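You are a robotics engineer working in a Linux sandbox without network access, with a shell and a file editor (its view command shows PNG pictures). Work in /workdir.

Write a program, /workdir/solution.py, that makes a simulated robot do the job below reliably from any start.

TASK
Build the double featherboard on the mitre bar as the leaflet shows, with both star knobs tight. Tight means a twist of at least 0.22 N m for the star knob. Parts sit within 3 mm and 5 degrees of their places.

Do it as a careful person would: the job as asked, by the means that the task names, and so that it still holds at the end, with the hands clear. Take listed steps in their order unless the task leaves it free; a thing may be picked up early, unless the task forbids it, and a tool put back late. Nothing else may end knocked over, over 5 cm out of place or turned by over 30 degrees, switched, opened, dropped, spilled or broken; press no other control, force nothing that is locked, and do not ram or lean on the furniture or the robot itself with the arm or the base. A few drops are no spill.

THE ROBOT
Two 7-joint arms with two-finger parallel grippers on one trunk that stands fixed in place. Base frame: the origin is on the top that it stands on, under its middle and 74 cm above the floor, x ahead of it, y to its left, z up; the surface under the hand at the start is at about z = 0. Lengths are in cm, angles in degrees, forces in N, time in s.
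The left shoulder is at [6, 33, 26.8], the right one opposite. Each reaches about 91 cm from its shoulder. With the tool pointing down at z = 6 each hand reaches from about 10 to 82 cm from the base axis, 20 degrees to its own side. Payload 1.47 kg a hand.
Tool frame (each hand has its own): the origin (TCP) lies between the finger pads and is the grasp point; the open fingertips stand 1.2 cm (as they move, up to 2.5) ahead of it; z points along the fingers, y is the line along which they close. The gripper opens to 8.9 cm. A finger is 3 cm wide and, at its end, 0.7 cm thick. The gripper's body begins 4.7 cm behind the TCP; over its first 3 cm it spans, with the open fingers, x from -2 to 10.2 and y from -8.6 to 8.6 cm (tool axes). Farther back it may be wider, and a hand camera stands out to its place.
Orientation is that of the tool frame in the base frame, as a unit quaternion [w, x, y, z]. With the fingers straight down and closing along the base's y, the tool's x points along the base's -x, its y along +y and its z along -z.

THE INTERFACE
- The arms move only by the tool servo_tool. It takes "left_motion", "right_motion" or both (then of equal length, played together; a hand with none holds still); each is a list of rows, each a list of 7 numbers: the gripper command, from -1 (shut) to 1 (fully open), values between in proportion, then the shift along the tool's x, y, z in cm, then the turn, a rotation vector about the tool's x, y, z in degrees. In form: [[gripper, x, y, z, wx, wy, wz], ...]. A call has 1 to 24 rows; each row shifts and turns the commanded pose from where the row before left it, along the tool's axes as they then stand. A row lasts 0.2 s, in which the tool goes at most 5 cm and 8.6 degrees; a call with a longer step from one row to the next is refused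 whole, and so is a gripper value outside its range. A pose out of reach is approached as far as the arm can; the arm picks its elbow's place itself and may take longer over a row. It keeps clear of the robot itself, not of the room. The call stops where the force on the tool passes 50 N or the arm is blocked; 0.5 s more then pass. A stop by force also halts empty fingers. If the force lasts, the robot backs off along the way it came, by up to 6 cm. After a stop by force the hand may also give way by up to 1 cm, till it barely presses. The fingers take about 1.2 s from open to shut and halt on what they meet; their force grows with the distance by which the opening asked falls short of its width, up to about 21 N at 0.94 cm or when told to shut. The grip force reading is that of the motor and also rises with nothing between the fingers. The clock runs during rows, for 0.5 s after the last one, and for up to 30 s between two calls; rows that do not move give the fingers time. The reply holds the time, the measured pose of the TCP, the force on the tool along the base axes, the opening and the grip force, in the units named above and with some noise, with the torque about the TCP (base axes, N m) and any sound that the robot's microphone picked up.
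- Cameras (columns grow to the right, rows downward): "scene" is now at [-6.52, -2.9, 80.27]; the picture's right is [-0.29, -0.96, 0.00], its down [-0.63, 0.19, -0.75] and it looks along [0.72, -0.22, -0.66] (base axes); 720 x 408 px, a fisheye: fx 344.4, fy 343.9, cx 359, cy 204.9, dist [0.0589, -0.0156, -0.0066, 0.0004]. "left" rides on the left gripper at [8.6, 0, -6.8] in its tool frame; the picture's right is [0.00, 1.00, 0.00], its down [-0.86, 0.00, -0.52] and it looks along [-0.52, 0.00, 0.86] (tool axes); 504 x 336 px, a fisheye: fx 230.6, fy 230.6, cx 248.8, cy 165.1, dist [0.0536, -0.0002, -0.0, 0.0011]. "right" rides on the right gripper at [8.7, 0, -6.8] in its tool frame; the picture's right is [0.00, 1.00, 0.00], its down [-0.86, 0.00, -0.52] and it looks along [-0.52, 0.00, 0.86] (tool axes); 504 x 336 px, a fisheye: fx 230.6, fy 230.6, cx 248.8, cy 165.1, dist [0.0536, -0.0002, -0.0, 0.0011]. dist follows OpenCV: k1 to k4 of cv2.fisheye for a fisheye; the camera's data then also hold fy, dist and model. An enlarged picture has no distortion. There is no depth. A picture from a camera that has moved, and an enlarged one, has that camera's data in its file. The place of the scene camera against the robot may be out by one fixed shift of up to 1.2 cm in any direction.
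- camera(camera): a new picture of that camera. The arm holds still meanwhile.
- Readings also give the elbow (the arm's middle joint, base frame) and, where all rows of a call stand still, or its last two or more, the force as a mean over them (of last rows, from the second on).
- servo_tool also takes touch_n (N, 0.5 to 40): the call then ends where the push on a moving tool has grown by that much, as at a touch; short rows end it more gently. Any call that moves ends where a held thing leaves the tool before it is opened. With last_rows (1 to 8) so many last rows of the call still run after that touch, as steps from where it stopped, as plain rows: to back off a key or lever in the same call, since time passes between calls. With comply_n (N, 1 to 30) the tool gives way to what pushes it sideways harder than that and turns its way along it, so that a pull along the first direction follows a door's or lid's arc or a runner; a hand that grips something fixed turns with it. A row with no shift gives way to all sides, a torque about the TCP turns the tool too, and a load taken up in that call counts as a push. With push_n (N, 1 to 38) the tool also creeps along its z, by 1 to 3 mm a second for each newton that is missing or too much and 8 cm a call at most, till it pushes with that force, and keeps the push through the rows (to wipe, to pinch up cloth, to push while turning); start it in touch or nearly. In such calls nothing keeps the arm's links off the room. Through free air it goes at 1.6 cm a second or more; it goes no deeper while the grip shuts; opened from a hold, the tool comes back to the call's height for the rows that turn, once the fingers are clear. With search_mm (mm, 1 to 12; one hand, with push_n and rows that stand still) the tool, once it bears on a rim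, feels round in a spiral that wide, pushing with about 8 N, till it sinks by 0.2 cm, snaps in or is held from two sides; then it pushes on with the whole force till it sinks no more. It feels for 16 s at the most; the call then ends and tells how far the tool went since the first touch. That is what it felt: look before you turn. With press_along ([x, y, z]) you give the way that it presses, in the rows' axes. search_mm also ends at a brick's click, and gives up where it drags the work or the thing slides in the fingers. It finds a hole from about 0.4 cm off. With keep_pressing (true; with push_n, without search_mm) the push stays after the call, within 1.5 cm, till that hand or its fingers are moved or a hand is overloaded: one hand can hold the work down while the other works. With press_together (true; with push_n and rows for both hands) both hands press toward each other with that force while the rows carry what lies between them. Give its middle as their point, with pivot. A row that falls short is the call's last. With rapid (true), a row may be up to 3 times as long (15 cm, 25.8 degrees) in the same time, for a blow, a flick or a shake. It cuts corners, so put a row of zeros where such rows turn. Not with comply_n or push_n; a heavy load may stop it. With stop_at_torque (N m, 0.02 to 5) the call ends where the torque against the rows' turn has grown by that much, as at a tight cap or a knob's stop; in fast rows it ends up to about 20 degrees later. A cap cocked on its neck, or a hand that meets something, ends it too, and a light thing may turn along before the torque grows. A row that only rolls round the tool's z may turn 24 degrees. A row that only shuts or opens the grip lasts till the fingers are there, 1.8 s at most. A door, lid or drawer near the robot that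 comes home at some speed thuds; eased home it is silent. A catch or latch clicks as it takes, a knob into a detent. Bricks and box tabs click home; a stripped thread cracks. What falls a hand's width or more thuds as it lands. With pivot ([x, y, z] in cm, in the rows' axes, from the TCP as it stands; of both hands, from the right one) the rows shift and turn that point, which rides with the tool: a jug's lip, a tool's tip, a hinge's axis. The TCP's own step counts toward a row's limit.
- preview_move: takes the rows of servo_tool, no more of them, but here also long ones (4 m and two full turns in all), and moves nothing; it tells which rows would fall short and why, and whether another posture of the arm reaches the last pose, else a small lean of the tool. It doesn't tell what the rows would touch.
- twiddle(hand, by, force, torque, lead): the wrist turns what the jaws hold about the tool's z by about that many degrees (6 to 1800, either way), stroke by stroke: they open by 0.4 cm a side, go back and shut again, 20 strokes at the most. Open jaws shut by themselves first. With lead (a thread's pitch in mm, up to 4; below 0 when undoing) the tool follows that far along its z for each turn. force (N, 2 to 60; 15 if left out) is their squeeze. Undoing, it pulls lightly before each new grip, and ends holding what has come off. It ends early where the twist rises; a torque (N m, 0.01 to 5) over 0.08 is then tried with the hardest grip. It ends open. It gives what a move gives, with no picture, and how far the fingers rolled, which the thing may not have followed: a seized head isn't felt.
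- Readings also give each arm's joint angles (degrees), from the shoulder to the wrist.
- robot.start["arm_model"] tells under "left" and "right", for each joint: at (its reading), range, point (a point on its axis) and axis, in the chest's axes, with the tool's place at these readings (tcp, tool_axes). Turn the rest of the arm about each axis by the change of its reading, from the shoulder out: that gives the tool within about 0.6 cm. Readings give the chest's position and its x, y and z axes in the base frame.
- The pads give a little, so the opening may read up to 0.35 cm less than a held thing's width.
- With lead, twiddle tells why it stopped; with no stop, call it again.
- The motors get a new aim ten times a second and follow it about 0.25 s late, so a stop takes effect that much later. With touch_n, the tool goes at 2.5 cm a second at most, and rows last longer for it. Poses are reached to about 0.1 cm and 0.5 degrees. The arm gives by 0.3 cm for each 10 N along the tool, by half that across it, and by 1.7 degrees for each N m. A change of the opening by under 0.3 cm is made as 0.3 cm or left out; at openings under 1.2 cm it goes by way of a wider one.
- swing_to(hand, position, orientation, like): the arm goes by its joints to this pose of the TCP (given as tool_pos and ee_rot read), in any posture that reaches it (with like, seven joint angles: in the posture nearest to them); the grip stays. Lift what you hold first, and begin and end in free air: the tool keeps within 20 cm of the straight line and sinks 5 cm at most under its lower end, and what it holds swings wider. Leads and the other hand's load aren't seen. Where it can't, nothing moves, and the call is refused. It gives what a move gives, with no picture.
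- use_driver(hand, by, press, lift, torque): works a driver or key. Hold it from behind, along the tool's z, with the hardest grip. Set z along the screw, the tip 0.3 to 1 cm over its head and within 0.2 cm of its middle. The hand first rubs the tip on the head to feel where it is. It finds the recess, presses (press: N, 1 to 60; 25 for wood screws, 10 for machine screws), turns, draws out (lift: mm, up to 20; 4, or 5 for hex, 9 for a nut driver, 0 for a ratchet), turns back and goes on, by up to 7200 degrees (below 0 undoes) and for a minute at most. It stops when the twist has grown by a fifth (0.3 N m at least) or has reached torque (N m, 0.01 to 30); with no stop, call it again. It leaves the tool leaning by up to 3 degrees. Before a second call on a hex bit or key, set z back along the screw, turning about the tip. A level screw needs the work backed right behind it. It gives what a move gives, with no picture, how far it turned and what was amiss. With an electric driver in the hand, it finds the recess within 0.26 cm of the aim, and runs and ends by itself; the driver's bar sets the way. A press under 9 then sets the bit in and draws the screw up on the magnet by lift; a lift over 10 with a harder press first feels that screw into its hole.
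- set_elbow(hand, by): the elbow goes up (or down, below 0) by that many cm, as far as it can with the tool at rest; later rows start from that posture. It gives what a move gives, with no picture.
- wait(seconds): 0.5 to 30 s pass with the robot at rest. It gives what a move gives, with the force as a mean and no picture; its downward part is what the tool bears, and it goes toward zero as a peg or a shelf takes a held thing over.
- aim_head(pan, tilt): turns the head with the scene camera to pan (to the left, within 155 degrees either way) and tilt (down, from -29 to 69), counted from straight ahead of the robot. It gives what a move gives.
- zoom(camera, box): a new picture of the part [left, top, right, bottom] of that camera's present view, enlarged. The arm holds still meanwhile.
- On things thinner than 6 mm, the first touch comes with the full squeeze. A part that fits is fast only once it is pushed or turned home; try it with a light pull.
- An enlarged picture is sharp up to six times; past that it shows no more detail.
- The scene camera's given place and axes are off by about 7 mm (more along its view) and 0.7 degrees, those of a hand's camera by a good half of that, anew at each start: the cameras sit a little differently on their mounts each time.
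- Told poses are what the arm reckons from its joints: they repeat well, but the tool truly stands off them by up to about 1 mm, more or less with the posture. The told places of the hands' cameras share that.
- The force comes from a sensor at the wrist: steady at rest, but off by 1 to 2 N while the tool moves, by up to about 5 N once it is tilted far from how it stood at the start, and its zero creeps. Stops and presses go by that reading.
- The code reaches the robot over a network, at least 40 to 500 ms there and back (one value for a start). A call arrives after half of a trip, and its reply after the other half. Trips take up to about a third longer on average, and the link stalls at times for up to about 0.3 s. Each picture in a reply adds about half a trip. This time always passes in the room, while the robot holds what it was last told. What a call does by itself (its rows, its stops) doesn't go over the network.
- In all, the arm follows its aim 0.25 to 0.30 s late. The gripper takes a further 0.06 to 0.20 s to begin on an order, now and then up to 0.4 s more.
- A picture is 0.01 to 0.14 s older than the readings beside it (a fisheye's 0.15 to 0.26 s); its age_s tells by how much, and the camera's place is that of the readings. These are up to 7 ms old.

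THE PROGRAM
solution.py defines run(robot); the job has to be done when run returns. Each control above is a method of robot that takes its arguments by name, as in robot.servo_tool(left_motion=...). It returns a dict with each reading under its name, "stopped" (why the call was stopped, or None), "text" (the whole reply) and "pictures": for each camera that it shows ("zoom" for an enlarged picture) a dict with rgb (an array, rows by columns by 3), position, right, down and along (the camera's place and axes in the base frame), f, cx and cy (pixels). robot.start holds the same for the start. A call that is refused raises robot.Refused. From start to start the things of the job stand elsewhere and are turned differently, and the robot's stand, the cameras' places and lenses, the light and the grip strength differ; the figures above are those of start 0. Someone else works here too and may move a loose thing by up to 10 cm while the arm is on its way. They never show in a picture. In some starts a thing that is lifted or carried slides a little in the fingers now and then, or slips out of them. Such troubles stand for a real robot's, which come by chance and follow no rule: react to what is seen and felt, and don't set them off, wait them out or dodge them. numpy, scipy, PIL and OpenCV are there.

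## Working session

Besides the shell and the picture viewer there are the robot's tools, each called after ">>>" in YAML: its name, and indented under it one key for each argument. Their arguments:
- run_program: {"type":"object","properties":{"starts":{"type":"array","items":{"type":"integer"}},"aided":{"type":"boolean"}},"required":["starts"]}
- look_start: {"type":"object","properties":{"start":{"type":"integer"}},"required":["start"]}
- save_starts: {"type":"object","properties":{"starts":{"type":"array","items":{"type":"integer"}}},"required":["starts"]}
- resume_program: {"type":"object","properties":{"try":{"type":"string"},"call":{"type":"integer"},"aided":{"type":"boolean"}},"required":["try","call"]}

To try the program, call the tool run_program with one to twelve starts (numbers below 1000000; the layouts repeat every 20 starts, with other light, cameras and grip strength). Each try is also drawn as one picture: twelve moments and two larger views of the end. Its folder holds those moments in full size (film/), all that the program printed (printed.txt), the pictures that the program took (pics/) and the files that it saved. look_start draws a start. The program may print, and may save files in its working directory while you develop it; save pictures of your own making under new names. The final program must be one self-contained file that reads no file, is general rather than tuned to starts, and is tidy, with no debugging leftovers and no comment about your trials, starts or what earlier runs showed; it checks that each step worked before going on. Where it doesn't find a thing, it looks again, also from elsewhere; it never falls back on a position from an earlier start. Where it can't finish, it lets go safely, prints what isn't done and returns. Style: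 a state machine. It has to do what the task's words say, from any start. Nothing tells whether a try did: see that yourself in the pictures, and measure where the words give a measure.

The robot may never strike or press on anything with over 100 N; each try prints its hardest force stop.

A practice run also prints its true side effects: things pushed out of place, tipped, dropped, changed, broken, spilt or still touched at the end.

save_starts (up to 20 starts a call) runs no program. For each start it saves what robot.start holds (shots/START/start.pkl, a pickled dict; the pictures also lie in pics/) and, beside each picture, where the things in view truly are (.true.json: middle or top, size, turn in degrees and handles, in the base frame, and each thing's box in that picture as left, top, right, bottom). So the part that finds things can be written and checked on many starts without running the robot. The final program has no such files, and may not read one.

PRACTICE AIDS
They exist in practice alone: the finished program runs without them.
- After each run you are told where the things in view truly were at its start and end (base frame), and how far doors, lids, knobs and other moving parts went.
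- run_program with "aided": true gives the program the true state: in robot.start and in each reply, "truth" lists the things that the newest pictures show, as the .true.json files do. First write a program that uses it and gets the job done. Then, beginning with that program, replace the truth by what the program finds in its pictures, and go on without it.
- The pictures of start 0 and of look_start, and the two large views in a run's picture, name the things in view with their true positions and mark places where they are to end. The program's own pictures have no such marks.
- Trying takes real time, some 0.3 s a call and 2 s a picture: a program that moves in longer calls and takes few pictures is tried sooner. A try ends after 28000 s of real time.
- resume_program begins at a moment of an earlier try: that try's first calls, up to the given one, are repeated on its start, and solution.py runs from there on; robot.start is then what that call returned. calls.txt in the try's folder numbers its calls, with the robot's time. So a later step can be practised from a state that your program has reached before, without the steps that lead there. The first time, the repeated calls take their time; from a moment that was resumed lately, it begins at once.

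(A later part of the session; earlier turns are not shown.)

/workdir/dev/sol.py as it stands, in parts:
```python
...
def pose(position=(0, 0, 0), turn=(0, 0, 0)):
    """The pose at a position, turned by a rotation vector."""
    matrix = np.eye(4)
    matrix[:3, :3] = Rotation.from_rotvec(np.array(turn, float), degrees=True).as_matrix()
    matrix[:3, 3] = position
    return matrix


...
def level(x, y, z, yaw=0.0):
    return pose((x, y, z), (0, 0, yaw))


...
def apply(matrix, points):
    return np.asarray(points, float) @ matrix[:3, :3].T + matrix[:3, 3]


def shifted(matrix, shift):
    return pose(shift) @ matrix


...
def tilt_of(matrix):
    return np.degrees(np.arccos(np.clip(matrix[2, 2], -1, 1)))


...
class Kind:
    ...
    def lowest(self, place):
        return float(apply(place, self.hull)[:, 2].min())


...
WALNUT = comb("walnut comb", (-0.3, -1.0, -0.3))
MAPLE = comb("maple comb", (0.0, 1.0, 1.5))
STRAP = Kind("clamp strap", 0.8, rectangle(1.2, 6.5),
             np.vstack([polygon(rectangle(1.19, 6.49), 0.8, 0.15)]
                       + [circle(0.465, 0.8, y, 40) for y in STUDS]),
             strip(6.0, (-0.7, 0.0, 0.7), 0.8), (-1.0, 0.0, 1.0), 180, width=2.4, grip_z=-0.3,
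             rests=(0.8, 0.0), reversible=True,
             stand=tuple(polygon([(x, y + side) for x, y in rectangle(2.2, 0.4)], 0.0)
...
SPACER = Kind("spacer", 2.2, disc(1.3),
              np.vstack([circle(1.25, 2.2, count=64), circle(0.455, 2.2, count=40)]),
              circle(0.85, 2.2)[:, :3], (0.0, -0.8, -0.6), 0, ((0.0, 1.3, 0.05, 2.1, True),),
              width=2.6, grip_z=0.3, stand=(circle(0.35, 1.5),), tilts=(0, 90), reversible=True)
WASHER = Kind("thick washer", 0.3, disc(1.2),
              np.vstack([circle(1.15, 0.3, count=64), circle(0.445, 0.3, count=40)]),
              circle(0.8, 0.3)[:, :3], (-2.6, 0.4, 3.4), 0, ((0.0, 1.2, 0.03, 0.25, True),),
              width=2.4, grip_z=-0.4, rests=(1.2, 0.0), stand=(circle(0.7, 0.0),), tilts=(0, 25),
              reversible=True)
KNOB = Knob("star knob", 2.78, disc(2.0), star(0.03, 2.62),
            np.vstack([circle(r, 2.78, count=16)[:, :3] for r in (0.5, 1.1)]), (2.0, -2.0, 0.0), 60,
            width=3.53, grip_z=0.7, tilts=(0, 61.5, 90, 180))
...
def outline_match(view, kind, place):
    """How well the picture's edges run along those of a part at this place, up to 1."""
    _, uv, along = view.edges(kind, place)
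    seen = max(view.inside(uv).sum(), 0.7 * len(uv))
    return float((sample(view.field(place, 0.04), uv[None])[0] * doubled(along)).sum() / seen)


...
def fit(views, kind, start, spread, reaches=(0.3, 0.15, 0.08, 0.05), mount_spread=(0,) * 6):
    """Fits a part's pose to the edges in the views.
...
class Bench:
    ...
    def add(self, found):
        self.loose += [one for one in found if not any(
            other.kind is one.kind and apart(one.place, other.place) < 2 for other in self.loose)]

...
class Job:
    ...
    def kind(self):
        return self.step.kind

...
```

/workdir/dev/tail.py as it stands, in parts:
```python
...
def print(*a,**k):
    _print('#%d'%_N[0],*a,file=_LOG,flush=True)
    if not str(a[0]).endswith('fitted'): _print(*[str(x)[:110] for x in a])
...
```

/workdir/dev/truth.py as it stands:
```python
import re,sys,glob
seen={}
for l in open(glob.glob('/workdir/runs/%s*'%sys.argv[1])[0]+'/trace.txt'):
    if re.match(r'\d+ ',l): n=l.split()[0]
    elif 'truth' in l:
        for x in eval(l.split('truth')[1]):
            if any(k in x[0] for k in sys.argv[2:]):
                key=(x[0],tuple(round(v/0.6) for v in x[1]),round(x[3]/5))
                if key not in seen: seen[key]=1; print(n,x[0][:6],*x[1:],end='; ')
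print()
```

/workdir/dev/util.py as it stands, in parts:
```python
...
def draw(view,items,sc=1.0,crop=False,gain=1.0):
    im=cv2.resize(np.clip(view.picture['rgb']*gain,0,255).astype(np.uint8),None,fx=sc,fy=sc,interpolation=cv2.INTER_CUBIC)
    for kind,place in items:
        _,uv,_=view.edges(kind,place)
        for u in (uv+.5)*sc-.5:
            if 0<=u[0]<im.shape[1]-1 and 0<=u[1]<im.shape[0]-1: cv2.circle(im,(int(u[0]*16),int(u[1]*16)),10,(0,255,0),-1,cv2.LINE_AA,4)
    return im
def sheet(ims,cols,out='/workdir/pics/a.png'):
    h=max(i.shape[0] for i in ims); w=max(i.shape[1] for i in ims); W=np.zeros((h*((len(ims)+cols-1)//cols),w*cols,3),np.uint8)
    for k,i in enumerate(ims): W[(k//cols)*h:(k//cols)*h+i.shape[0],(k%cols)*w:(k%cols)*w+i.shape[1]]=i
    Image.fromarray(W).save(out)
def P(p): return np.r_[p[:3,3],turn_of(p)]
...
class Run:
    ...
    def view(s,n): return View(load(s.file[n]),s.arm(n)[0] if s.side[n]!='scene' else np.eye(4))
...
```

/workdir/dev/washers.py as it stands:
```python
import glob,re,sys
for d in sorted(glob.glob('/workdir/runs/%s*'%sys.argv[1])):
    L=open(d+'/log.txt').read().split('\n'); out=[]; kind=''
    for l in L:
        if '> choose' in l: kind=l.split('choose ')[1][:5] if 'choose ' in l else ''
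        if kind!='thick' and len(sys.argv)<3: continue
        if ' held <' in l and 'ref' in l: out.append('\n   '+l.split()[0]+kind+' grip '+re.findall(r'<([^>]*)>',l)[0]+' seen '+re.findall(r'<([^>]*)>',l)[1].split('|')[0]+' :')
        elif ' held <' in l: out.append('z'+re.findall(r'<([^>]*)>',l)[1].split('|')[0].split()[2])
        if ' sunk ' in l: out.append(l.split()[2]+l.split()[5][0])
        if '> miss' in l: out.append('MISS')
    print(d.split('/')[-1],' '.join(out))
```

>>> run_program:
  starts: [5200,5203,5223,5225]
  aided: true

```text
start 5200: the program ran to its end; ended at 490 s after 283 calls; force stops 0; side effects: none; picture: runs/035_start5200/film.png
truly, at the start (base frame, cm): walnut comb middle [41.7, 26.3, 2.8], turned -86.0 degrees; maple comb middle [41.7, -22.8, 2.8], turned -93.0 degrees; clamp strap middle [40.5, 2.0, 3.2], turned -90.0 degrees; spacer middle [31.5, 22.0, 3.1], turned -90.0 degrees; thick washer middle [25.0, 22.0, 3.3], turned -90.0 degrees; spacer middle [31.5, 28.0, 3.1], turned -90.0 degrees; thick washer middle [25.0, 28.0, 3.3], turned -90.0 degrees; star knob middle [29.5, -18.0, 3.4], turned -90.0 degrees; star knob middle [29.5, -25.5, 3.4], turned -90.0 degrees; featherboard leaflet middle [63.6, 7.9, 13.3], turned -88.0 degrees; featherboard kit board middle [34.5, 2.0, 1.8], turned -90.0 degrees; mitre bar middle [28.5, 2.0, 6.1], turned -90.0 degrees
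truly, at the end (base frame, cm): walnut comb middle [29.7, 1.2, 3.7], turned -90.0 degrees; maple comb middle [29.7, 1.2, 7.5], turned -90.0 degrees; clamp strap middle [28.6, 2.1, 8.7], turned -90.0 degrees; spacer middle [28.5, -2.5, 5.6], turned -90.0 degrees; thick washer middle [28.6, -2.5, 9.3], turned -90.0 degrees; spacer middle [28.5, 6.6, 5.6], turned -90.0 degrees; thick washer middle [28.6, 6.6, 9.3], turned -112.0 degrees; star knob middle [29.5, -18.0, 3.4], turned -90.0 degrees; star knob middle [29.5, -25.5, 3.4], turned -90.0 degrees; mitre bar middle [28.5, 2.0, 6.1], turned -90.0 degrees; featherboard kit board middle [34.5, 2.0, 1.8], turned -90.0 degrees; featherboard leaflet middle [63.6, 7.9, 13.3], turned -88.0 degrees
the featherboard is built
max left elbow y 32.89

start 5203: the program ran to its end; ended at 438 s after 284 calls; force stops 0; side effects: none; picture: runs/035_start5203/film.png
truly, at the start (base frame, cm): walnut comb middle [41.8, 31.3, 2.8], turned -86.0 degrees; maple comb middle [41.7, -17.9, 2.8], turned -93.0 degrees; clamp strap middle [40.5, 7.0, 3.2], turned -90.0 degrees; spacer middle [31.5, 27.0, 3.1], turned -90.0 degrees; thick washer middle [25.0, 27.0, 3.3], turned -90.0 degrees; spacer middle [31.5, 33.0, 3.1], turned -90.0 degrees; thick washer middle [25.0, 33.0, 3.3], turned -90.0 degrees; star knob middle [29.5, -13.0, 3.4], turned -90.0 degrees; star knob middle [29.5, -20.5, 3.4], turned -90.0 degrees; featherboard leaflet middle [62.8, 8.5, 13.3], turned -90.0 degrees; featherboard kit board middle [34.5, 7.0, 1.8], turned -90.0 degrees; mitre bar middle [28.5, 7.0, 6.1], turned -90.0 degrees
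truly, at the end (base frame, cm): walnut comb middle [29.6, 6.2, 3.7], turned -90.0 degrees; maple comb middle [29.6, 6.2, 7.5], turned -90.0 degrees; clamp strap middle [28.4, 7.0, 8.7], turned -90.0 degrees; spacer middle [28.4, 2.5, 5.6], turned -90.0 degrees; thick washer middle [28.4, 2.5, 9.3], turned -112.0 degrees; spacer middle [28.4, 11.6, 5.6], turned -90.0 degrees; thick washer middle [28.4, 11.6, 9.3], turned -69.0 degrees; star knob middle [29.5, -13.0, 3.4], turned -90.0 degrees; star knob middle [29.5, -20.5, 3.4], turned -90.0 degrees; mitre bar middle [28.4, 7.0, 6.1], turned -90.0 degrees; featherboard kit board middle [34.5, 7.0, 1.8], turned -90.0 degrees; featherboard leaflet middle [62.8, 8.5, 13.3], turned -90.0 degrees
the featherboard is built
max left elbow y 33.17

start 5223: the program ran to its end; ended at 598 s after 317 calls; force stops 0; side effects: none; picture: runs/035_start5223/film.png
truly, at the start (base frame, cm): walnut comb middle [41.8, 31.3, 2.8], turned -86.0 degrees; maple comb middle [41.7, -17.9, 2.8], turned -93.0 degrees; clamp strap middle [40.5, 7.0, 3.2], turned -90.0 degrees; spacer middle [31.5, 27.0, 3.1], turned -90.0 degrees; thick washer middle [25.0, 27.0, 3.3], turned -90.0 degrees; spacer middle [31.5, 33.0, 3.1], turned -90.0 degrees; thick washer middle [25.0, 33.0, 3.3], turned -90.0 degrees; star knob middle [29.5, -13.0, 3.4], turned -90.0 degrees; star knob middle [29.5, -20.5, 3.4], turned -90.0 degrees; featherboard leaflet middle [62.8, 8.5, 13.3], turned -90.0 degrees; featherboard kit board middle [34.5, 7.0, 1.8], turned -90.0 degrees; mitre bar middle [28.5, 7.0, 6.1], turned -90.0 degrees
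truly, at the end (base frame, cm): walnut comb middle [29.6, 6.3, 3.7], turned -90.0 degrees; maple comb middle [29.7, 6.3, 7.5], turned -90.0 degrees; clamp strap middle [28.4, 7.1, 8.7], turned -90.0 degrees; spacer middle [28.4, 2.7, 5.6], turned -90.0 degrees; thick washer middle [28.4, 2.5, 9.3], turned -112.0 degrees; spacer middle [28.4, 11.6, 5.6], turned -90.0 degrees; thick washer middle [28.5, 11.6, 9.3], turned -67.0 degrees; star knob middle [29.5, -13.0, 3.4], turned -90.0 degrees; star knob middle [29.5, -20.5, 3.4], turned -90.0 degrees; mitre bar middle [28.4, 7.1, 6.1], turned -90.0 degrees; featherboard kit board middle [34.5, 7.0, 1.8], turned -90.0 degrees; featherboard leaflet middle [62.8, 8.5, 13.3], turned -90.0 degrees
the walnut comb slipped in the fingers or out of them
the walnut comb has moved
the featherboard is built
max left elbow y 33.32

start 5225: the program ran to its end; ended at 619 s after 388 calls; force stops 0; side effects: none; picture: runs/035_start5225/film.png
truly, at the start (base frame, cm): walnut comb middle [41.8, 26.3, 2.8], turned -86.0 degrees; maple comb middle [41.7, -22.9, 2.8], turned -93.0 degrees; clamp strap middle [40.5, 2.0, 3.2], turned -90.0 degrees; spacer middle [31.5, 22.0, 3.1], turned -90.0 degrees; thick washer middle [25.0, 22.0, 3.3], turned -90.0 degrees; spacer middle [31.5, 28.0, 3.1], turned -90.0 degrees; thick washer middle [25.0, 28.0, 3.3], turned -90.0 degrees; star knob middle [29.5, -18.0, 3.4], turned -90.0 degrees; star knob middle [29.5, -25.5, 3.4], turned -90.0 degrees; featherboard leaflet middle [63.5, 0.5, 13.3], turned -92.0 degrees; featherboard kit board middle [34.5, 2.0, 1.8], turned -90.0 degrees; mitre bar middle [28.5, 2.0, 6.1], turned -90.0 degrees
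truly, at the end (base frame, cm): walnut comb middle [29.6, 1.2, 3.7], turned -90.0 degrees; maple comb middle [29.6, 1.3, 7.5], turned -90.0 degrees; clamp strap middle [28.5, 2.1, 8.7], turned -90.0 degrees; spacer middle [28.4, -2.5, 5.6], turned -95.0 degrees; thick washer middle [28.4, -2.5, 9.3], turned -90.0 degrees; spacer middle [28.4, 6.6, 5.6], turned -90.0 degrees; thick washer middle [28.5, 6.6, 9.3], turned -112.0 degrees; star knob middle [29.5, -18.0, 3.4], turned -90.0 degrees; star knob middle [29.5, -25.5, 3.4], turned -90.0 degrees; mitre bar middle [28.4, 2.0, 6.1], turned -90.0 degrees; featherboard kit board middle [34.5, 2.0, 1.8], turned -90.0 degrees; featherboard leaflet middle [63.5, 0.5, 13.3], turned -92.0 degrees
the walnut comb slipped in the fingers or out of them
the walnut comb has moved
the walnut comb does not go onto the studs
the featherboard is built
max left elbow y 33.02
```

```bash
cd /workdir && python3 dev/washers.py 035 | cut -c1-150; grep -v "calibrated\|> carry\|> grasp\|> enter\|> miss" runs/035_start5225/log.txt | sed -n '6,75p' | cut -c1-175; python3 dev/truth.py 035_start5225 walnut; python3 dev/truth.py 035_start5223 walnut;  grep "left the tool" runs/035*/trace.txt | cut -c1-170
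```

```text
035_start5200 
   #232thick grip 0.02 0.01 1.98|-0.1 -0.1 -90.0 seen 0.03 -0.03 2.04 : z1.98 9.50F 9.46T 
   #263thick grip 0.02 -0.02 2.24|-9.1 7.0 -104.8 seen 0.03 -0.03 2.26 : z2.24 9.52F 9.51T
035_start5203 
   #233thick grip -0.01 0.03 2.27|-10.4 5.6 -119.9 seen 0.01 0.06 2.34 : z2.27 9.52T 9.52T 
   #264thick grip 0.03 -0.05 2.31|5.0 -8.9 -60.0 seen -0.15 0.06 2.39 : z2.31 9.55F 9.50T
035_start5223 
   #266thick grip 0.01 -0.01 2.24|-9.2 7.0 -105.2 seen -0.08 0.07 2.27 : z2.35 9.37F 9.37T 
   #297thick grip -0.05 0.01 2.30|5.0 -9.1 -60.0 seen -0.21 0.07 2.33 : z2.23 9.60F 9.60T
035_start5225 
   #333thick grip -0.01 -0.07 1.99|-0.1 0.1 -90.2 seen -0.02 -0.01 2.09 : z1.99 9.47F 9.43T 
   #368thick grip -0.06 0.00 2.35|-9.4 7.2 -104.6 seen -0.09 -0.01 2.42 : z2.35 9.52F 9.40T
  #51 studs <28.44 2.15 2.00|0.0 0.0 -0.1>
#51 > approach 
  #55 loose  [walnut<40.39 27.18 1.92|0.0 0.0 3.8> m0.96 t0.78]
  #60 resting <40.41 27.14 2.00|0.0 0.0 3.8> [0.95 0.94]
  #60 resting <40.12 27.98 0.00|0.0 0.0 3.8> [0.52 0.28]
  #64 held <-0.01 1.22 2.24|0.0 0.1 -90.1> <0.04 1.17 2.33|0.1 0.1 -90.2> 0.93 walnut ref
#69 the walnut comb slipped in the fingers or out of them
#69 > recover 
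#71 > verify 
  #80 verify <0.10 -0.01 -0.02|0.0 0.0 0.1> 0.18 absent: [0.25]
#80 > choose walnut comb
  #81 studs <28.44 2.18 2.00|0.0 0.0 -0.1>
#81 > approach 
  #85 loose  []
  #85 resting <35.09 12.28 3.76|-8.2 -29.3 4.8> [0.50]
  #85 resting <34.25 12.68 3.07|-0.0 12.2 4.9> [0.54]
  #85 resting <33.46 11.21 5.55|-24.4 14.9 4.8> [0.40]
  #85 resting <34.96 10.71 3.51|-8.6 -15.7 3.8> [0.42]
  #85 resting <34.44 13.89 2.00|0.0 0.0 2.5> [0.90]
  #85 resting <34.09 11.33 4.32|5.0 15.9 3.1> [0.49]
  #85 resting <33.65 8.57 6.38|-22.1 31.1 -3.5> [0.42]
  #85 resting <33.77 10.95 5.58|-23.6 17.4 -4.4> [0.49]
  #85 resting <33.92 9.12 5.30|-24.3 1.2 -3.4> [0.45]
  #85 resting <33.93 9.68 4.24|-15.6 -0.1 -4.2> [0.41]
  #85 resting <33.71 11.16 4.74|-15.6 15.7 -4.2> [0.40]
  #85 resting <35.21 10.83 5.76|21.9 -31.1 -4.1> [0.48]
  #85 resting <33.74 9.24 5.55|-23.6 15.7 -8.1> [0.36]
  #85 resting <33.57 10.06 4.77|-14.4 16.7 -7.5> [0.37]
  #85 resting <34.28 8.89 4.56|14.9 -15.5 -8.4> [0.31]
  #85 resting <34.28 10.22 3.08|-7.3 0.8 -8.3> [0.34]
  #85 resting <33.67 10.27 3.88|-6.8 15.7 -8.4> [0.33]
  #85 resting <34.27 9.89 4.18|-16.1 0.7 -8.3> [0.30]
  #85 resting <32.69 8.21 5.84|15.8 -34.9 -28.8> [0.22]
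  #85 resting <33.36 8.57 2.81|-8.4 -29.7 -28.2> [0.18]
  #85 resting <32.44 8.40 4.86|7.2 -33.5 -27.3> [0.21]
  #85 resting <33.06 8.98 3.33|3.7 -16.8 -28.7> [0.17]
  #85 resting <32.34 8.66 3.80|-0.7 -32.1 -28.5> [0.17]
  #85 resting <32.05 8.84 4.62|12.3 -19.2 -28.1> [0.21]
  #85 loose {'fallen': True} [walnut<34.44 13.89 2.00|0.0 0.0 2.5> m0.90 t0.67]
#85 the walnut comb has moved
#85 > choose walnut comb
#85 > approach 
  #88 loose  [walnut<34.44 13.74 2.01|0.0 0.0 2.2> m0.89 t0.65]
  #88 resting <34.43 13.73 2.00|0.0 0.0 2.2> [0.89]
  #88 resting <34.74 13.62 2.32|-2.3 -12.6 2.7> [0.85]
  #88 resting <34.48 13.39 2.82|-4.9 2.2 2.7> [0.85]
  #88 resting <34.19 13.02 3.77|-8.3 16.5 1.9> [0.67]
  #88 resting <34.14 13.35 3.05|-0.7 15.1 2.2> [0.68]
  #88 resting <34.56 13.81 3.31|6.1 0.9 1.5> [0.65]
  #88 resting <34.50 13.32 2.97|-5.2 2.3 2.7> [0.80]
  #88 resting <34.43 13.73 2.00|0.0 0.0 2.2> [0.89]
  #88 resting <35.02 11.51 3.51|-7.7 -16.4 4.3> [0.53]
  #88 resting <34.77 13.64 2.22|-1.2 -12.8 3.0> [0.84]
  #88 resting <34.15 13.29 2.90|-2.2 14.4 2.2> [0.70]
  #88 resting <33.89 12.29 5.02|8.0 30.2 3.4> [0.55]
  #88 resting <34.09 13.31 4.31|9.0 17.0 3.8> [0.42]
  #88 resting <34.56 13.47 3.23|-9.1 1.0 3.1> [0.68]
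  #88 resting <34.93 13.25 3.47|-9.0 -15.2 4.5> [0.74]
  #88 resting <33.87 13.42 5.19|7.9 30.2 3.4> [0.53]
  #88 resting <33.96 13.68 6.36|15.5 31.2 4.6> [0.64]
  #88 resting <34.48 13.39 4.63|16.4 0.2 2.9> [0.38]
  #88 resting <34.17 12.32 6.32|-22.2 31.4 -12.2> [0.30]
  #88 resting <34.78 12.10 5.61|-23.1 16.6 -11.6> [0.25]
  #88 resting <34.43 13.53 2.00|0.0 0.0 -12.1> [0.27]
  #88 resting <35.56 13.23 2.99|-8.5 1.8 -11.8> [0.28]
  #88 resting <34.89 12.83 4.73|-14.4 18.0 -11.9> [0.29]
  #88 resting <34.86 12.68 3.43|6.2 -15.8 -12.0> [0.27]
  #88 loose {'fallen': True} [walnut<34.43 13.73 2.00|0.0 0.0 2.2> m0.89 t0.65]
  #93 resting <34.49 13.61 2.00|0.0 0.0 2.7> [0.87 0.61]
  #93 resting <34.18 14.32 0.00|0.0 0.0 2.2> [0.48 0.26]
3 walnut [41.8, 26.3, 2.8] -86.0 0; 80 walnut [35.8, 12.7, 3.2] -87.0 3; 106 walnut [29.6, 0.5, 12.7] -90.0 1; 111 walnut [29.7, 0.5, 12.8] -90.0 0; 126 walnut [29.6, 0.3, 12.6] -90.0 0; 157 walnut [42.5, 17.4, 2.8] -90.0 0; 171 walnut [29.6, 1.3, 12.4] -90.0 0; 182 walnut [29.6, 1.3, 3.7] -90.0 0; 
3 walnut [41.8, 31.3, 2.8] -86.0 0; 81 walnut [37.3, 22.7, 2.8] -87.0 0; 104 walnut [29.7, 6.2, 12.2] -90.0 0; 115 walnut [29.6, 6.2, 3.7] -90.0 0; 
runs/035_start5223/trace.txt:70 servo_tool left 163.7 [35.66, 19.49, 13.92] F [0.4, -0.4, 0.7] T [0.03, 0.02, 0.0] w 1.59 e 24.71 j4 152.0 j7 -85.0 g 1.4 stopped in row 4
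runs/035_start5225/trace.txt:69 servo_tool left 136.9 [33.54, 10.51, 14.01] F [0.5, -0.4, 0.4] T [0.06, 0.08, 0.0] w 1.88 e 26.81 j4 146.9 j7 -68.0 g 1.3 stopped in row 7
```

```bash
cd /workdir && grep -v "calibrated\|> carry\|> grasp\|> enter\|> miss" runs/035_start5225/log.txt | sed -n '76,112p' | grep -v "resting.*\[[0-9.-]*\]$" | cut -c1-175; awk '$1>=88 && $1<=106' runs/035_start5225/trace.txt | cut -c1-150; grep truth runs/035_start5225/trace.txt | python3 -c "
import sys
for l in sys.stdin: print([x[1:] for x in eval(l.split('truth')[1]) if x[0][:5] in ('walnu',)],end=' ')" | cut -c300-1500; ls runs/035_start5225/pics | grep png | sed -n '20,34p' | tr '\n' ' '
```

```text
  #101 held <-0.04 1.14 2.27|-0.1 0.0 -90.2> <-0.69 1.17 2.21|-3.6 3.4 -90.2> 0.66 walnut ref
  #106 held <-0.69 1.17 2.21|-3.6 3.4 -90.2> <-0.69 1.22 2.17|-3.1 2.9 -89.7> 0.65 walnut 
  #108 sunk 10.01 seat 2.93 True [0.30 -0.50 0.00]
  #111 held <-0.69 1.22 2.17|-3.1 2.9 -89.7> <-0.69 1.22 2.16|-3.7 3.5 -89.7> 0.65 walnut 
  #113 sunk 9.98 seat 2.93 True [0.10 -0.30 0.40]
  #116 held <-0.69 1.22 2.16|-3.7 3.5 -89.7> <-0.68 1.23 2.14|-4.1 4.1 -89.7> 0.64 walnut 
  #118 sunk 10.07 seat 2.93 True [0.30 -0.50 0.00]
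  #121 held <-0.68 1.23 2.14|-4.1 4.1 -89.7> <-0.70 1.16 1.98|-4.5 3.5 -90.0> 0.70 walnut 
  #123 sunk 10.15 seat 2.93 True [0.50 -0.40 0.90]
  #126 held <-0.70 1.16 1.98|-4.5 3.5 -90.0> <-0.70 1.16 1.99|-4.4 3.2 -90.1> 0.66 walnut 
  #128 sunk 10.13 seat 2.93 True [0.30 -0.20 1.30]
  #131 held <-0.70 1.16 1.99|-4.4 3.2 -90.1> <-0.71 1.16 2.00|-4.5 3.1 -90.1> 0.68 walnut 
  #133 sunk 10.12 seat 2.93 True [0.00 -0.70 1.10]
  #136 held <-0.71 1.16 2.00|-4.5 3.1 -90.1> <-0.71 1.16 2.00|-4.5 3.0 -90.1> 0.68 walnut 
  #138 sunk 10.12 seat 2.93 True [0.30 -0.10 1.10]
  #141 held <-0.71 1.16 2.00|-4.5 3.0 -90.1> <-0.71 1.16 2.00|-4.4 3.1 -90.1> 0.68 walnut 
  #143 sunk 10.12 seat 2.93 True [0.50 -0.50 1.00]
#144 the walnut comb does not go onto the studs
#144 > recover 
#146 > set_down 
  #146 rest_for <42.50 18.26 3.96|-3.7 -3.7 -90.1>
#154 > choose walnut comb
#154 > approach 
  #157 loose  [walnut<41.22 18.34 1.91|0.0 0.0 -0.0> m0.94 t0.73]
88 zoom {'camera': 'left', 'box': [191, 0, 301, 183]}
89 servo_tool left 168.9 [35.54, 16.46, 20.0] F [0.3, -0.2, 0.3] T [0.04, 0.06, -0.01] w 7.2 e 26.99 j4 144.1 j7 -76.7 g 0.0  
90 servo_tool left 169.9 [35.54, 16.3, 14.96] F [0.5, -0.1, 0.6] T [0.02, 0.08, 0.0] w 7.2 e 27.3 j4 149.1 j7 -75.3 g 0.1  
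91 servo_tool left 173.6 [35.48, 16.24, 7.79] F [0.3, -0.3, 0.8] T [0.06, 0.06, 0.0] w 7.2 e 28.29 j4 154.2 j7 -70.3 g 0.0  
92 servo_tool left 174.7 [35.5, 16.23, 7.82] F [0.4, -0.3, 0.9] T [0.07, 0.08, 0.0] w 7.2 e 28.29 j4 154.2 j7 -70.3 g 0.0  
93 zoom {'camera': 'left', 'box': [170, 0, 321, 255]}
94 servo_tool left 177.2 [35.55, 16.26, 20.06] F [0.5, -0.1, 0.4] T [0.04, 0.08, -0.01] w 7.2 e 26.9 j4 143.9 j7 -76.6 g 0.1  
95 swing_to left 178.2 [35.69, 13.66, 20.04] F [0.5, -0.2, 0.6] T [0.04, 0.1, 0.01] w 7.2 e 27.01 j4 141.3 j7 -72.5 g 0.0  
96 servo_tool left 179.3 [35.66, 13.68, 20.02] F [0.4, -0.5, 0.4] T [0.1, 0.07, -0.01] w 6.47 e 27.01 j4 141.4 j7 -72.1 g 0.0  
97 servo_tool left 180.4 [35.68, 13.65, 15.07] F [0.3, -0.1, 0.4] T [0.02, 0.05, -0.01] w 6.47 e 27.31 j4 146.3 j7 -70.7 g 0.1  
98 servo_tool left 184.1 [35.66, 13.67, 7.78] F [0.9, -0.4, 0.5] T [0.06, 0.12, 0.0] w 6.47 e 28.4 j4 151.4 j7 -63.8 g 0.0  
99 servo_tool left 186.6 [35.63, 13.62, 4.26] F [0.4, -0.4, 0.3] T [0.06, 0.07, -0.01] w 6.47 e 30.31 j4 152.7 j7 -52.5 g 0.0  
100 servo_tool left 188.6 [35.63, 13.63, 4.27] F [0.2, -0.4, 0.9] T [0.05, 0.06, 0.01] w 5.6 e 30.31 j4 152.7 j7 -52.5 g 25.4  
101 zoom {'camera': 'left', 'box': [143, 12, 343, 311]}
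102 servo_tool left 190.2 [35.7, 13.64, 5.82] F [0.4, -0.4, -0.4] T [0.08, 0.08, -0.01] w 5.6 e 29.3 j4 152.3 j7 -58.7 g 25.4  
103 servo_tool left 192.1 [35.66, 13.67, 14.47] F [0.5, -0.2, 0.0] T [0.03, 0.08, 0.0] w 5.6 e 27.2 j4 146.8 j7 -70.8 g 25.3  
104 servo_tool left 194.2 [29.6, 1.32, 13.87] F [0.6, -0.3, 0.0] T [0.06, 0.09, 0.01] w 5.6 e 26.59 j4 137.0 j7 -47.1 g 25.3  
105 servo_tool left 195.3 [29.58, 1.34, 13.86] F [0.7, -0.2, -0.1] T [0.03, 0.13, 0.01] w 5.6 e 26.51 j4 137.0 j7 -47.2 g 25.0  
106 zoom {'camera': 'left', 'box': [136, 31, 347, 309]}
.3, 2.8], -86.0, 0)] [([41.8, 26.3, 2.8], -86.0, 0)] [([41.8, 26.3, 2.8], -86.0, 0)] [([41.8, 26.3, 2.8], -86.0, 0)] [([41.8, 26.3, 2.8], -86.0, 0)] [([41.8, 26.3, 2.8], -86.0, 0)] [([41.8, 26.3, 2.8], -86.0, 0)] [([41.8, 26.3, 2.8], -86.0, 0)] [([41.8, 26.3, 2.8], -86.0, 0)] [([41.8, 26.3, 2.8], -86.0, 0)] [([41.7, 26.3, 2.8], -86.0, 0)] [([35.8, 12.7, 3.2], -87.0, 3)] [([35.8, 12.7, 3.2], -87.0, 3)] [([35.8, 12.7, 3.2], -87.0, 3)] [([35.8, 12.7, 3.2], -87.0, 3)] [([35.8, 12.7, 3.2], -87.0, 3)] [([35.7, 12.7, 3.2], -87.0, 3)] [([29.6, 0.5, 12.7], -90.0, 1)] [([29.7, 0.5, 12.8], -90.0, 0)] [([29.6, 0.5, 12.8], -91.0, 0)] [([29.7, 0.7, 12.7], -91.0, 0)] [([29.6, 0.3, 12.6], -90.0, 0)] [([29.4, 0.7, 12.6], -90.0, 1)] [([29.7, 0.4, 12.6], -90.0, 1)] [([29.4, 0.4, 12.6], -90.0, 1)] [([42.5, 17.4, 2.8], -90.0, 0)] [([42.5, 17.4, 2.8], -90.0, 0)] [([42.5, 17.4, 2.8], -90.0, 0)] [([29.6, 1.3, 12.4], -90.0, 0)] [([29.6, 1.3, 3.7], -90.0, 0)] [([29.6, 1.3, 3.7], -90.0, 0)] [([29.6, 1.3, 3.7], -90.0, 0)] [([29.6, 1.3, 3.7], -90.0, 0)] [([29.6, 1.3, 3.7], -90.0, 0)] [([29.6, 1.3, 3.7], -90.0, 0)] [([29.6, 1.2, 3.7], -90.0, 0)] [([29.6, 1.2, 3.7], -90.0, 0)] [([29.6, 1.2, 3.7], -90.0, 0)] [([29
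059_zoom.png 060_zoom.png 065_zoom.png 070_zoom.png 076_zoom.png 081_zoom.png 100_zoom.png 101_zoom.png 105_zoom.png 109_zoom.png 115_zoom.png 124_zoom.png 130_zoom.png 136_zoom.png 141_zoom.png 
```

```bash
cd /workdir/dev && sed -n 1,200p util.py | grep -v "^$" | head -70; cat t_held.py | head -30
```

```text
import json,glob,sys,numpy as np,cv2
from PIL import Image
sys.path.insert(0,'/workdir/dev')
from sol import *
np.set_printoptions(precision=3,suppress=True,linewidth=160)
def load(f):
    f=f[:-4] if f.endswith('.png') else f
    d=json.load(open(f+'.json')); d['rgb']=np.array(Image.open(f+'.png').convert('RGB')); return d
def draw(view,items,sc=1.0,crop=False,gain=1.0):
    im=cv2.resize(np.clip(view.picture['rgb']*gain,0,255).astype(np.uint8),None,fx=sc,fy=sc,interpolation=cv2.INTER_CUBIC)
    for kind,place in items:
        _,uv,_=view.edges(kind,place)
        for u in (uv+.5)*sc-.5:
            if 0<=u[0]<im.shape[1]-1 and 0<=u[1]<im.shape[0]-1: cv2.circle(im,(int(u[0]*16),int(u[1]*16)),10,(0,255,0),-1,cv2.LINE_AA,4)
    return im
def sheet(ims,cols,out='/workdir/pics/a.png'):
    h=max(i.shape[0] for i in ims); w=max(i.shape[1] for i in ims); W=np.zeros((h*((len(ims)+cols-1)//cols),w*cols,3),np.uint8)
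    for k,i in enumerate(ims): W[(k//cols)*h:(k//cols)*h+i.shape[0],(k%cols)*w:(k%cols)*w+i.shape[1]]=i
    Image.fromarray(W).save(out)
def P(p): return np.r_[p[:3,3],turn_of(p)]
import pickle,re
class Run:
    def __init__(s,name):
        s.R=glob.glob('/workdir/runs/'+name+'*')[0]+'/'
        calls=[int(l.split()[0]) for l in open(s.R+'trace.txt') if re.match(r'\d+ zoom',l)]
        files=sorted(glob.glob(s.R+'pics/*_zoom.png'),key=lambda f:int(f.split('/')[-1].split('_')[0]))
        s.file=dict(zip(calls,files[-len(calls):])); s.S=pickle.load(open(s.R+'state.pkl','rb'))
        s.side={int(l.split()[0]):re.search(r"'camera': '(\w+)'",l).group(1) for l in open(s.R+'trace.txt') if re.match(r'\d+ zoom',l)}
    def arm(s,n):
        side=s.side[n]; c=[a[side] for m,_,a,_ in s.S if a[side][2] is not None and m<=n] or [a[side] for m,_,a,_ in s.S if a[side][2] is not None]
        return c[-1]
    def view(s,n): return View(load(s.file[n]),s.arm(n)[0] if s.side[n]!='scene' else np.eye(4))
    def tool(s,n): return s.view(n).told@inverse(s.arm(n)[1])
    def notes(s,key): return [(n,th) for n,th,_,_ in s.S if th[0]==key]
from util import *
K={k.name:k for k in (WALNUT,MAPLE,STRAP,SPACER,WASHER,KNOB)}
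for name in sys.argv[1:]:
    r=Run(name); kind=None; first=False; held=dict(r.notes('held'))
    for l in open(r.R+'log.txt'):
        if '> choose' in l: kind=K.get(l.split('choose ')[1].strip())
        if '> grasp' in l: first=True
        if ' held ' in l:
            n=int(l.split()[0][1:]); v=r.view(n); mount,camera,_=r.arm(n); tool=r.tool(n); v.pose=camera@mount; th=held[n]
            if first:
                grip=th[1]; s=held_place(v,kind,grip,(1,0,0),0.1); err=(s.place[:3,3]-grip[:3,3])*(1,0,1); grip=shifted(s.place,-err); first=False
                print('\n',name[:3],n,kind.name[:6],'err',err[[0,2]].round(2),'%.2f'%s.match,end=' ')
            else:
                s=held_place(v,kind,shifted(grip,err),-UP@tool[:3,:3],0.02); new=shifted(s.place,-err)
                print('|',(new[:3,3]-grip[:3,3]).round(2),turn_of(new@inverse(grip)).round(1),'%.2f'%s.match,end=' '); grip=new
```

```bash
cd /workdir && cat src/[0-9]_*.py > dev/sol.py && cd dev && cat > t_tilt.py <<'E'
from util import *
r=Run('035_start5225'); far,near=r.view(88),r.view(93)
g=level(34.43,13.73,2.0,2.2)
for spread in ((.3,.3,.3,1,1,2),(.3,.3,.3,4,4,2)):
    f=fit([far,near],WALNUT,g,spread)[0]; print(spread,P(f),tilt_of(f),[round(outline_match(v,WALNUT,f),2) for v in (far,near)])
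res=[]
for pitch in (-6,-3,0,3,6):
  for roll in (-8,0,8):
    t=level(0,0,0,2.2)@pose(turn=(pitch,roll,0)); eye=far.pose[:3,3]; mid=apply(g,WALNUT.middle)
    z=2.0+apply(t,WALNUT.middle)[2]-WALNUT.lowest(t); m=eye+(mid-eye)*(z-eye[2])/(mid[2]-eye[2])
    s=shifted(t,m-apply(t,WALNUT.middle))
    f=fit([far,near],WALNUT,s,(.3,.3,.3,4,4,2))[0]; print(pitch,roll,P(f),[round(outline_match(v,WALNUT,f),2) for v in (far,near)]); res.append((outline_match(near,WALNUT,f),f))
best=max(res,key=lambda x:x[0])[1]
flat=level(34.49,13.61,2.0,2.7)
sheet([draw(far,[(WALNUT,flat)]),draw(near,[(WALNUT,flat)],gain=1.5),draw(near,[(WALNUT,best)],gain=1.5)],3)
E
python3 t_tilt.py
```

```text
(0.3, 0.3, 0.3, 1, 1, 2) [34.482 13.608  2.256 -2.535 -0.311  2.549] 2.5533459766327598 [0.95, 0.96]
(0.3, 0.3, 0.3, 4, 4, 2) [34.492 13.602  2.272 -2.76  -0.635  2.597] 2.8322707664922646 [0.95, 0.96]
-6 -8 [34.744 13.294  2.769 -4.562 -9.143  3.062] [0.74, 0.55]
-6 0 [34.488 13.602  2.283 -2.812 -0.477  2.587] [0.95, 0.96]
-6 8 [34.477 13.601  2.298 -2.892 -0.007  2.552] [0.95, 0.96]
-3 -8 [34.526 13.608  2.247 -2.497 -2.4    2.56 ] [0.95, 0.95]
-3 0 [34.49  13.602  2.278 -2.788 -0.551  2.594] [0.95, 0.96]
-3 8 [34.48  13.602  2.29  -2.829 -0.089  2.568] [0.95, 0.96]
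0 -8 [34.501 13.601  2.263 -2.762 -1.119  2.604] [0.95, 0.96]
0 0 [34.492 13.602  2.272 -2.76  -0.635  2.597] [0.95, 0.96]
0 8 [34.481 13.603  2.285 -2.784 -0.11   2.574] [0.95, 0.96]
3 -8 [34.718 13.517  2.498  1.873 -9.394  1.362] [0.7, 0.53]
3 0 [34.518 13.646  2.359 -1.294 -1.429  2.379] [0.86, 0.8]
3 8 [34.382 13.526  2.852  5.145  6.192  1.831] [0.57, 0.41]
6 -8 [34.705 13.465  2.988  4.701 -6.229  1.369] [0.56, 0.39]
6 0 [34.548 13.492  2.95   5.86   0.39   1.485] [0.55, 0.42]
6 8 [34.424 13.472  3.31   7.642  6.746  1.738] [0.52, 0.35]
```

View /workdir/pics/a.png

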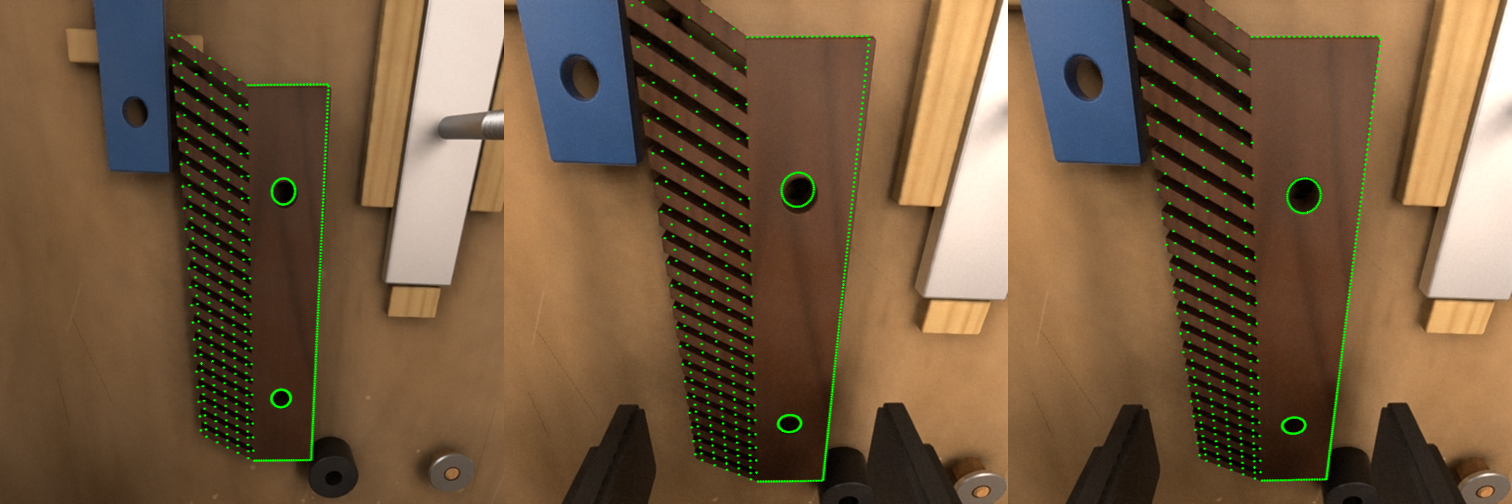

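```bash
cd /workdir/dev && cat > t_flat.py <<'E'
from util import *
import os
from multiprocessing import Pool
K={k.name:k for k in (WALNUT,MAPLE,STRAP,SPACER,WASHER,KNOB)}
def one(d):
    r=Run(os.path.basename(d)); out=[]; kind=None; lastfar=None; done=set()
    for n,th,_,_ in r.S:
        if th[0]=='loose' and r.side.get(n)!='scene': lastfar=n; m=re.match(r'\[(\w+)',th[2]); 
        if th[0]=='loose' and r.side.get(n)!='scene' and m: kind=[k for k in K.values() if k.name.startswith(m.group(1))][0]
        if th[0]=='resting' and len(th[2].split())==2 and n not in done and kind.long:
            done.add(n); far,near=r.view(lastfar),r.view(n); p=th[1]
            if tilt_of(p)>0.1: continue
            free=fit([far,near],kind,p,(.3,.3,.3,1,1,2))[0]
            out.append('%s %.2f/%.2f t%.1f z%.2f'%(kind.name[:3],outline_match(near,kind,p),outline_match(near,kind,free),tilt_of(free),free[2,3]-p[2,3]))
    return d[-8:]+' '+' | '.join(out)
ds=sorted(glob.glob('/workdir/runs/02[27]_*')+glob.glob('/workdir/runs/03[45]_*'))
with Pool(4) as p:
    for s in p.imap(one,ds): print(s)
E
OMP_NUM_THREADS=1 python3 t_flat.py
```

```text
start101 wal 0.71/0.80 t0.3 z-0.10 | map 0.93/0.94 t0.2 z-0.04 | cla 0.94/0.96 t0.1 z-0.09
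start102 wal 0.95/0.93 t0.2 z-0.04 | wal 0.96/0.96 t0.2 z-0.06 | map 0.97/0.98 t0.2 z-0.06 | cla 0.95/0.96 t0.4 z-0.06
start104 wal 0.95/0.96 t0.5 z-0.13 | map 0.98/0.98 t0.4 z-0.03 | cla 0.96/0.96 t1.0 z0.07
start105 wal 0.93/0.97 t0.1 z-0.10 | map 0.98/0.98 t0.2 z-0.04 | cla 0.94/0.94 t0.8 z0.04
start106 wal 0.93/0.94 t0.3 z-0.05 | map 0.08/0.08 t0.9 z0.05 | map 0.98/0.98 t0.5 z-0.10 | cla 0.95/0.95 t0.8 z0.01
start108 wal 0.96/0.96 t0.1 z-0.03 | map 0.96/0.96 t0.7 z-0.12 | cla 0.95/0.96 t0.3 z-0.04
start107 wal 0.93/0.94 t0.4 z-0.08 | map -0.08/-0.09 t0.4 z-0.06 | map 0.97/0.98 t0.4 z-0.10 | cla 0.94/0.95 t0.2 z-0.04
start109 wal 0.95/0.95 t0.3 z-0.06 | map 0.97/0.98 t0.2 z-0.06 | cla 0.93/0.95 t0.3 z-0.07
start110 wal 0.94/0.94 t0.4 z-0.04 | map 0.97/0.97 t0.6 z0.02 | cla 0.95/0.95 t1.1 z0.06
start111 wal 0.96/0.97 t0.1 z-0.06 | map 0.97/0.98 t0.4 z-0.09 | cla 0.94/0.95 t0.4 z-0.01
start112 wal 0.96/0.96 t0.1 z-0.04 | map 0.97/0.98 t0.4 z-0.09 | cla 0.95/0.95 t0.8 z0.04
start113 wal 0.90/0.93 t0.2 z-0.06 | map -0.06/-0.06 t0.1 z-0.06 | map 0.94/0.95 t0.1 z-0.07 | cla 0.94/0.96 t0.2 z-0.05
start114 wal 0.90/0.94 t0.5 z-0.14 | map 0.96/0.97 t0.1 z-0.05 | cla 0.93/0.95 t0.5 z-0.14
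start115 wal 0.94/0.97 t0.4 z-0.11 | map 0.97/0.98 t0.2 z-0.04 | cla 0.94/0.95 t0.7 z-0.03
start116 wal 0.95/0.95 t0.1 z-0.02 | map 0.93/0.97 t0.4 z-0.15 | cla 0.95/0.96 t0.2 z-0.10
start117 wal 0.95/0.96 t0.3 z-0.08 | map 0.98/0.98 t0.1 z-0.02 | cla 0.94/0.96 t0.0 z-0.08
start118 wal 0.92/0.95 t0.6 z-0.11 | map 0.98/0.98 t0.3 z-0.11 | cla 0.94/0.95 t0.8 z0.00
start119 wal 0.95/0.95 t0.3 z-0.04 | map 0.95/0.97 t0.1 z-0.09 | cla 0.95/0.94 t0.8 z0.06
tart5200 wal 0.94/0.95 t0.2 z-0.08 | map 0.95/0.95 t0.6 z-0.07 | cla 0.92/0.95 t0.9 z-0.02
tart5201 wal 0.93/0.93 t0.5 z-0.07 | map 0.98/0.98 t0.3 z-0.08 | cla 0.96/0.95 t0.9 z0.02
tart5203 wal 0.01/0.03 t0.0 z-0.13 | wal 0.89/0.93 t0.1 z-0.08 | map 0.96/0.98 t0.3 z-0.07 | cla 0.92/0.93 t0.5 z-0.08
tart5200 wal 0.95/0.96 t0.1 z-0.04 | map 0.95/0.96 t0.3 z-0.04 | cla 0.92/0.95 t0.8 z-0.03
tart5203 wal 0.74/0.90 t0.1 z-0.13 | map 0.93/0.98 t0.1 z-0.10 | cla 0.94/0.95 t0.4 z-0.01
tart5223 wal 0.96/0.93 t0.3 z-0.04 | wal 0.95/0.96 t0.7 z-0.12 | map 0.69/0.91 t0.4 z-0.13 | cla 0.96/0.95 t0.6 z0.06
tart5225 wal 0.94/0.95 t0.3 z-0.10 | wal 0.61/0.96 t2.6 z0.26 | wal 0.94/0.95 t0.1 z-0.08 | map 0.98/0.98 t0.2 z-0.03 | cla 0.95/0.95 t0.6 z-0.01
```

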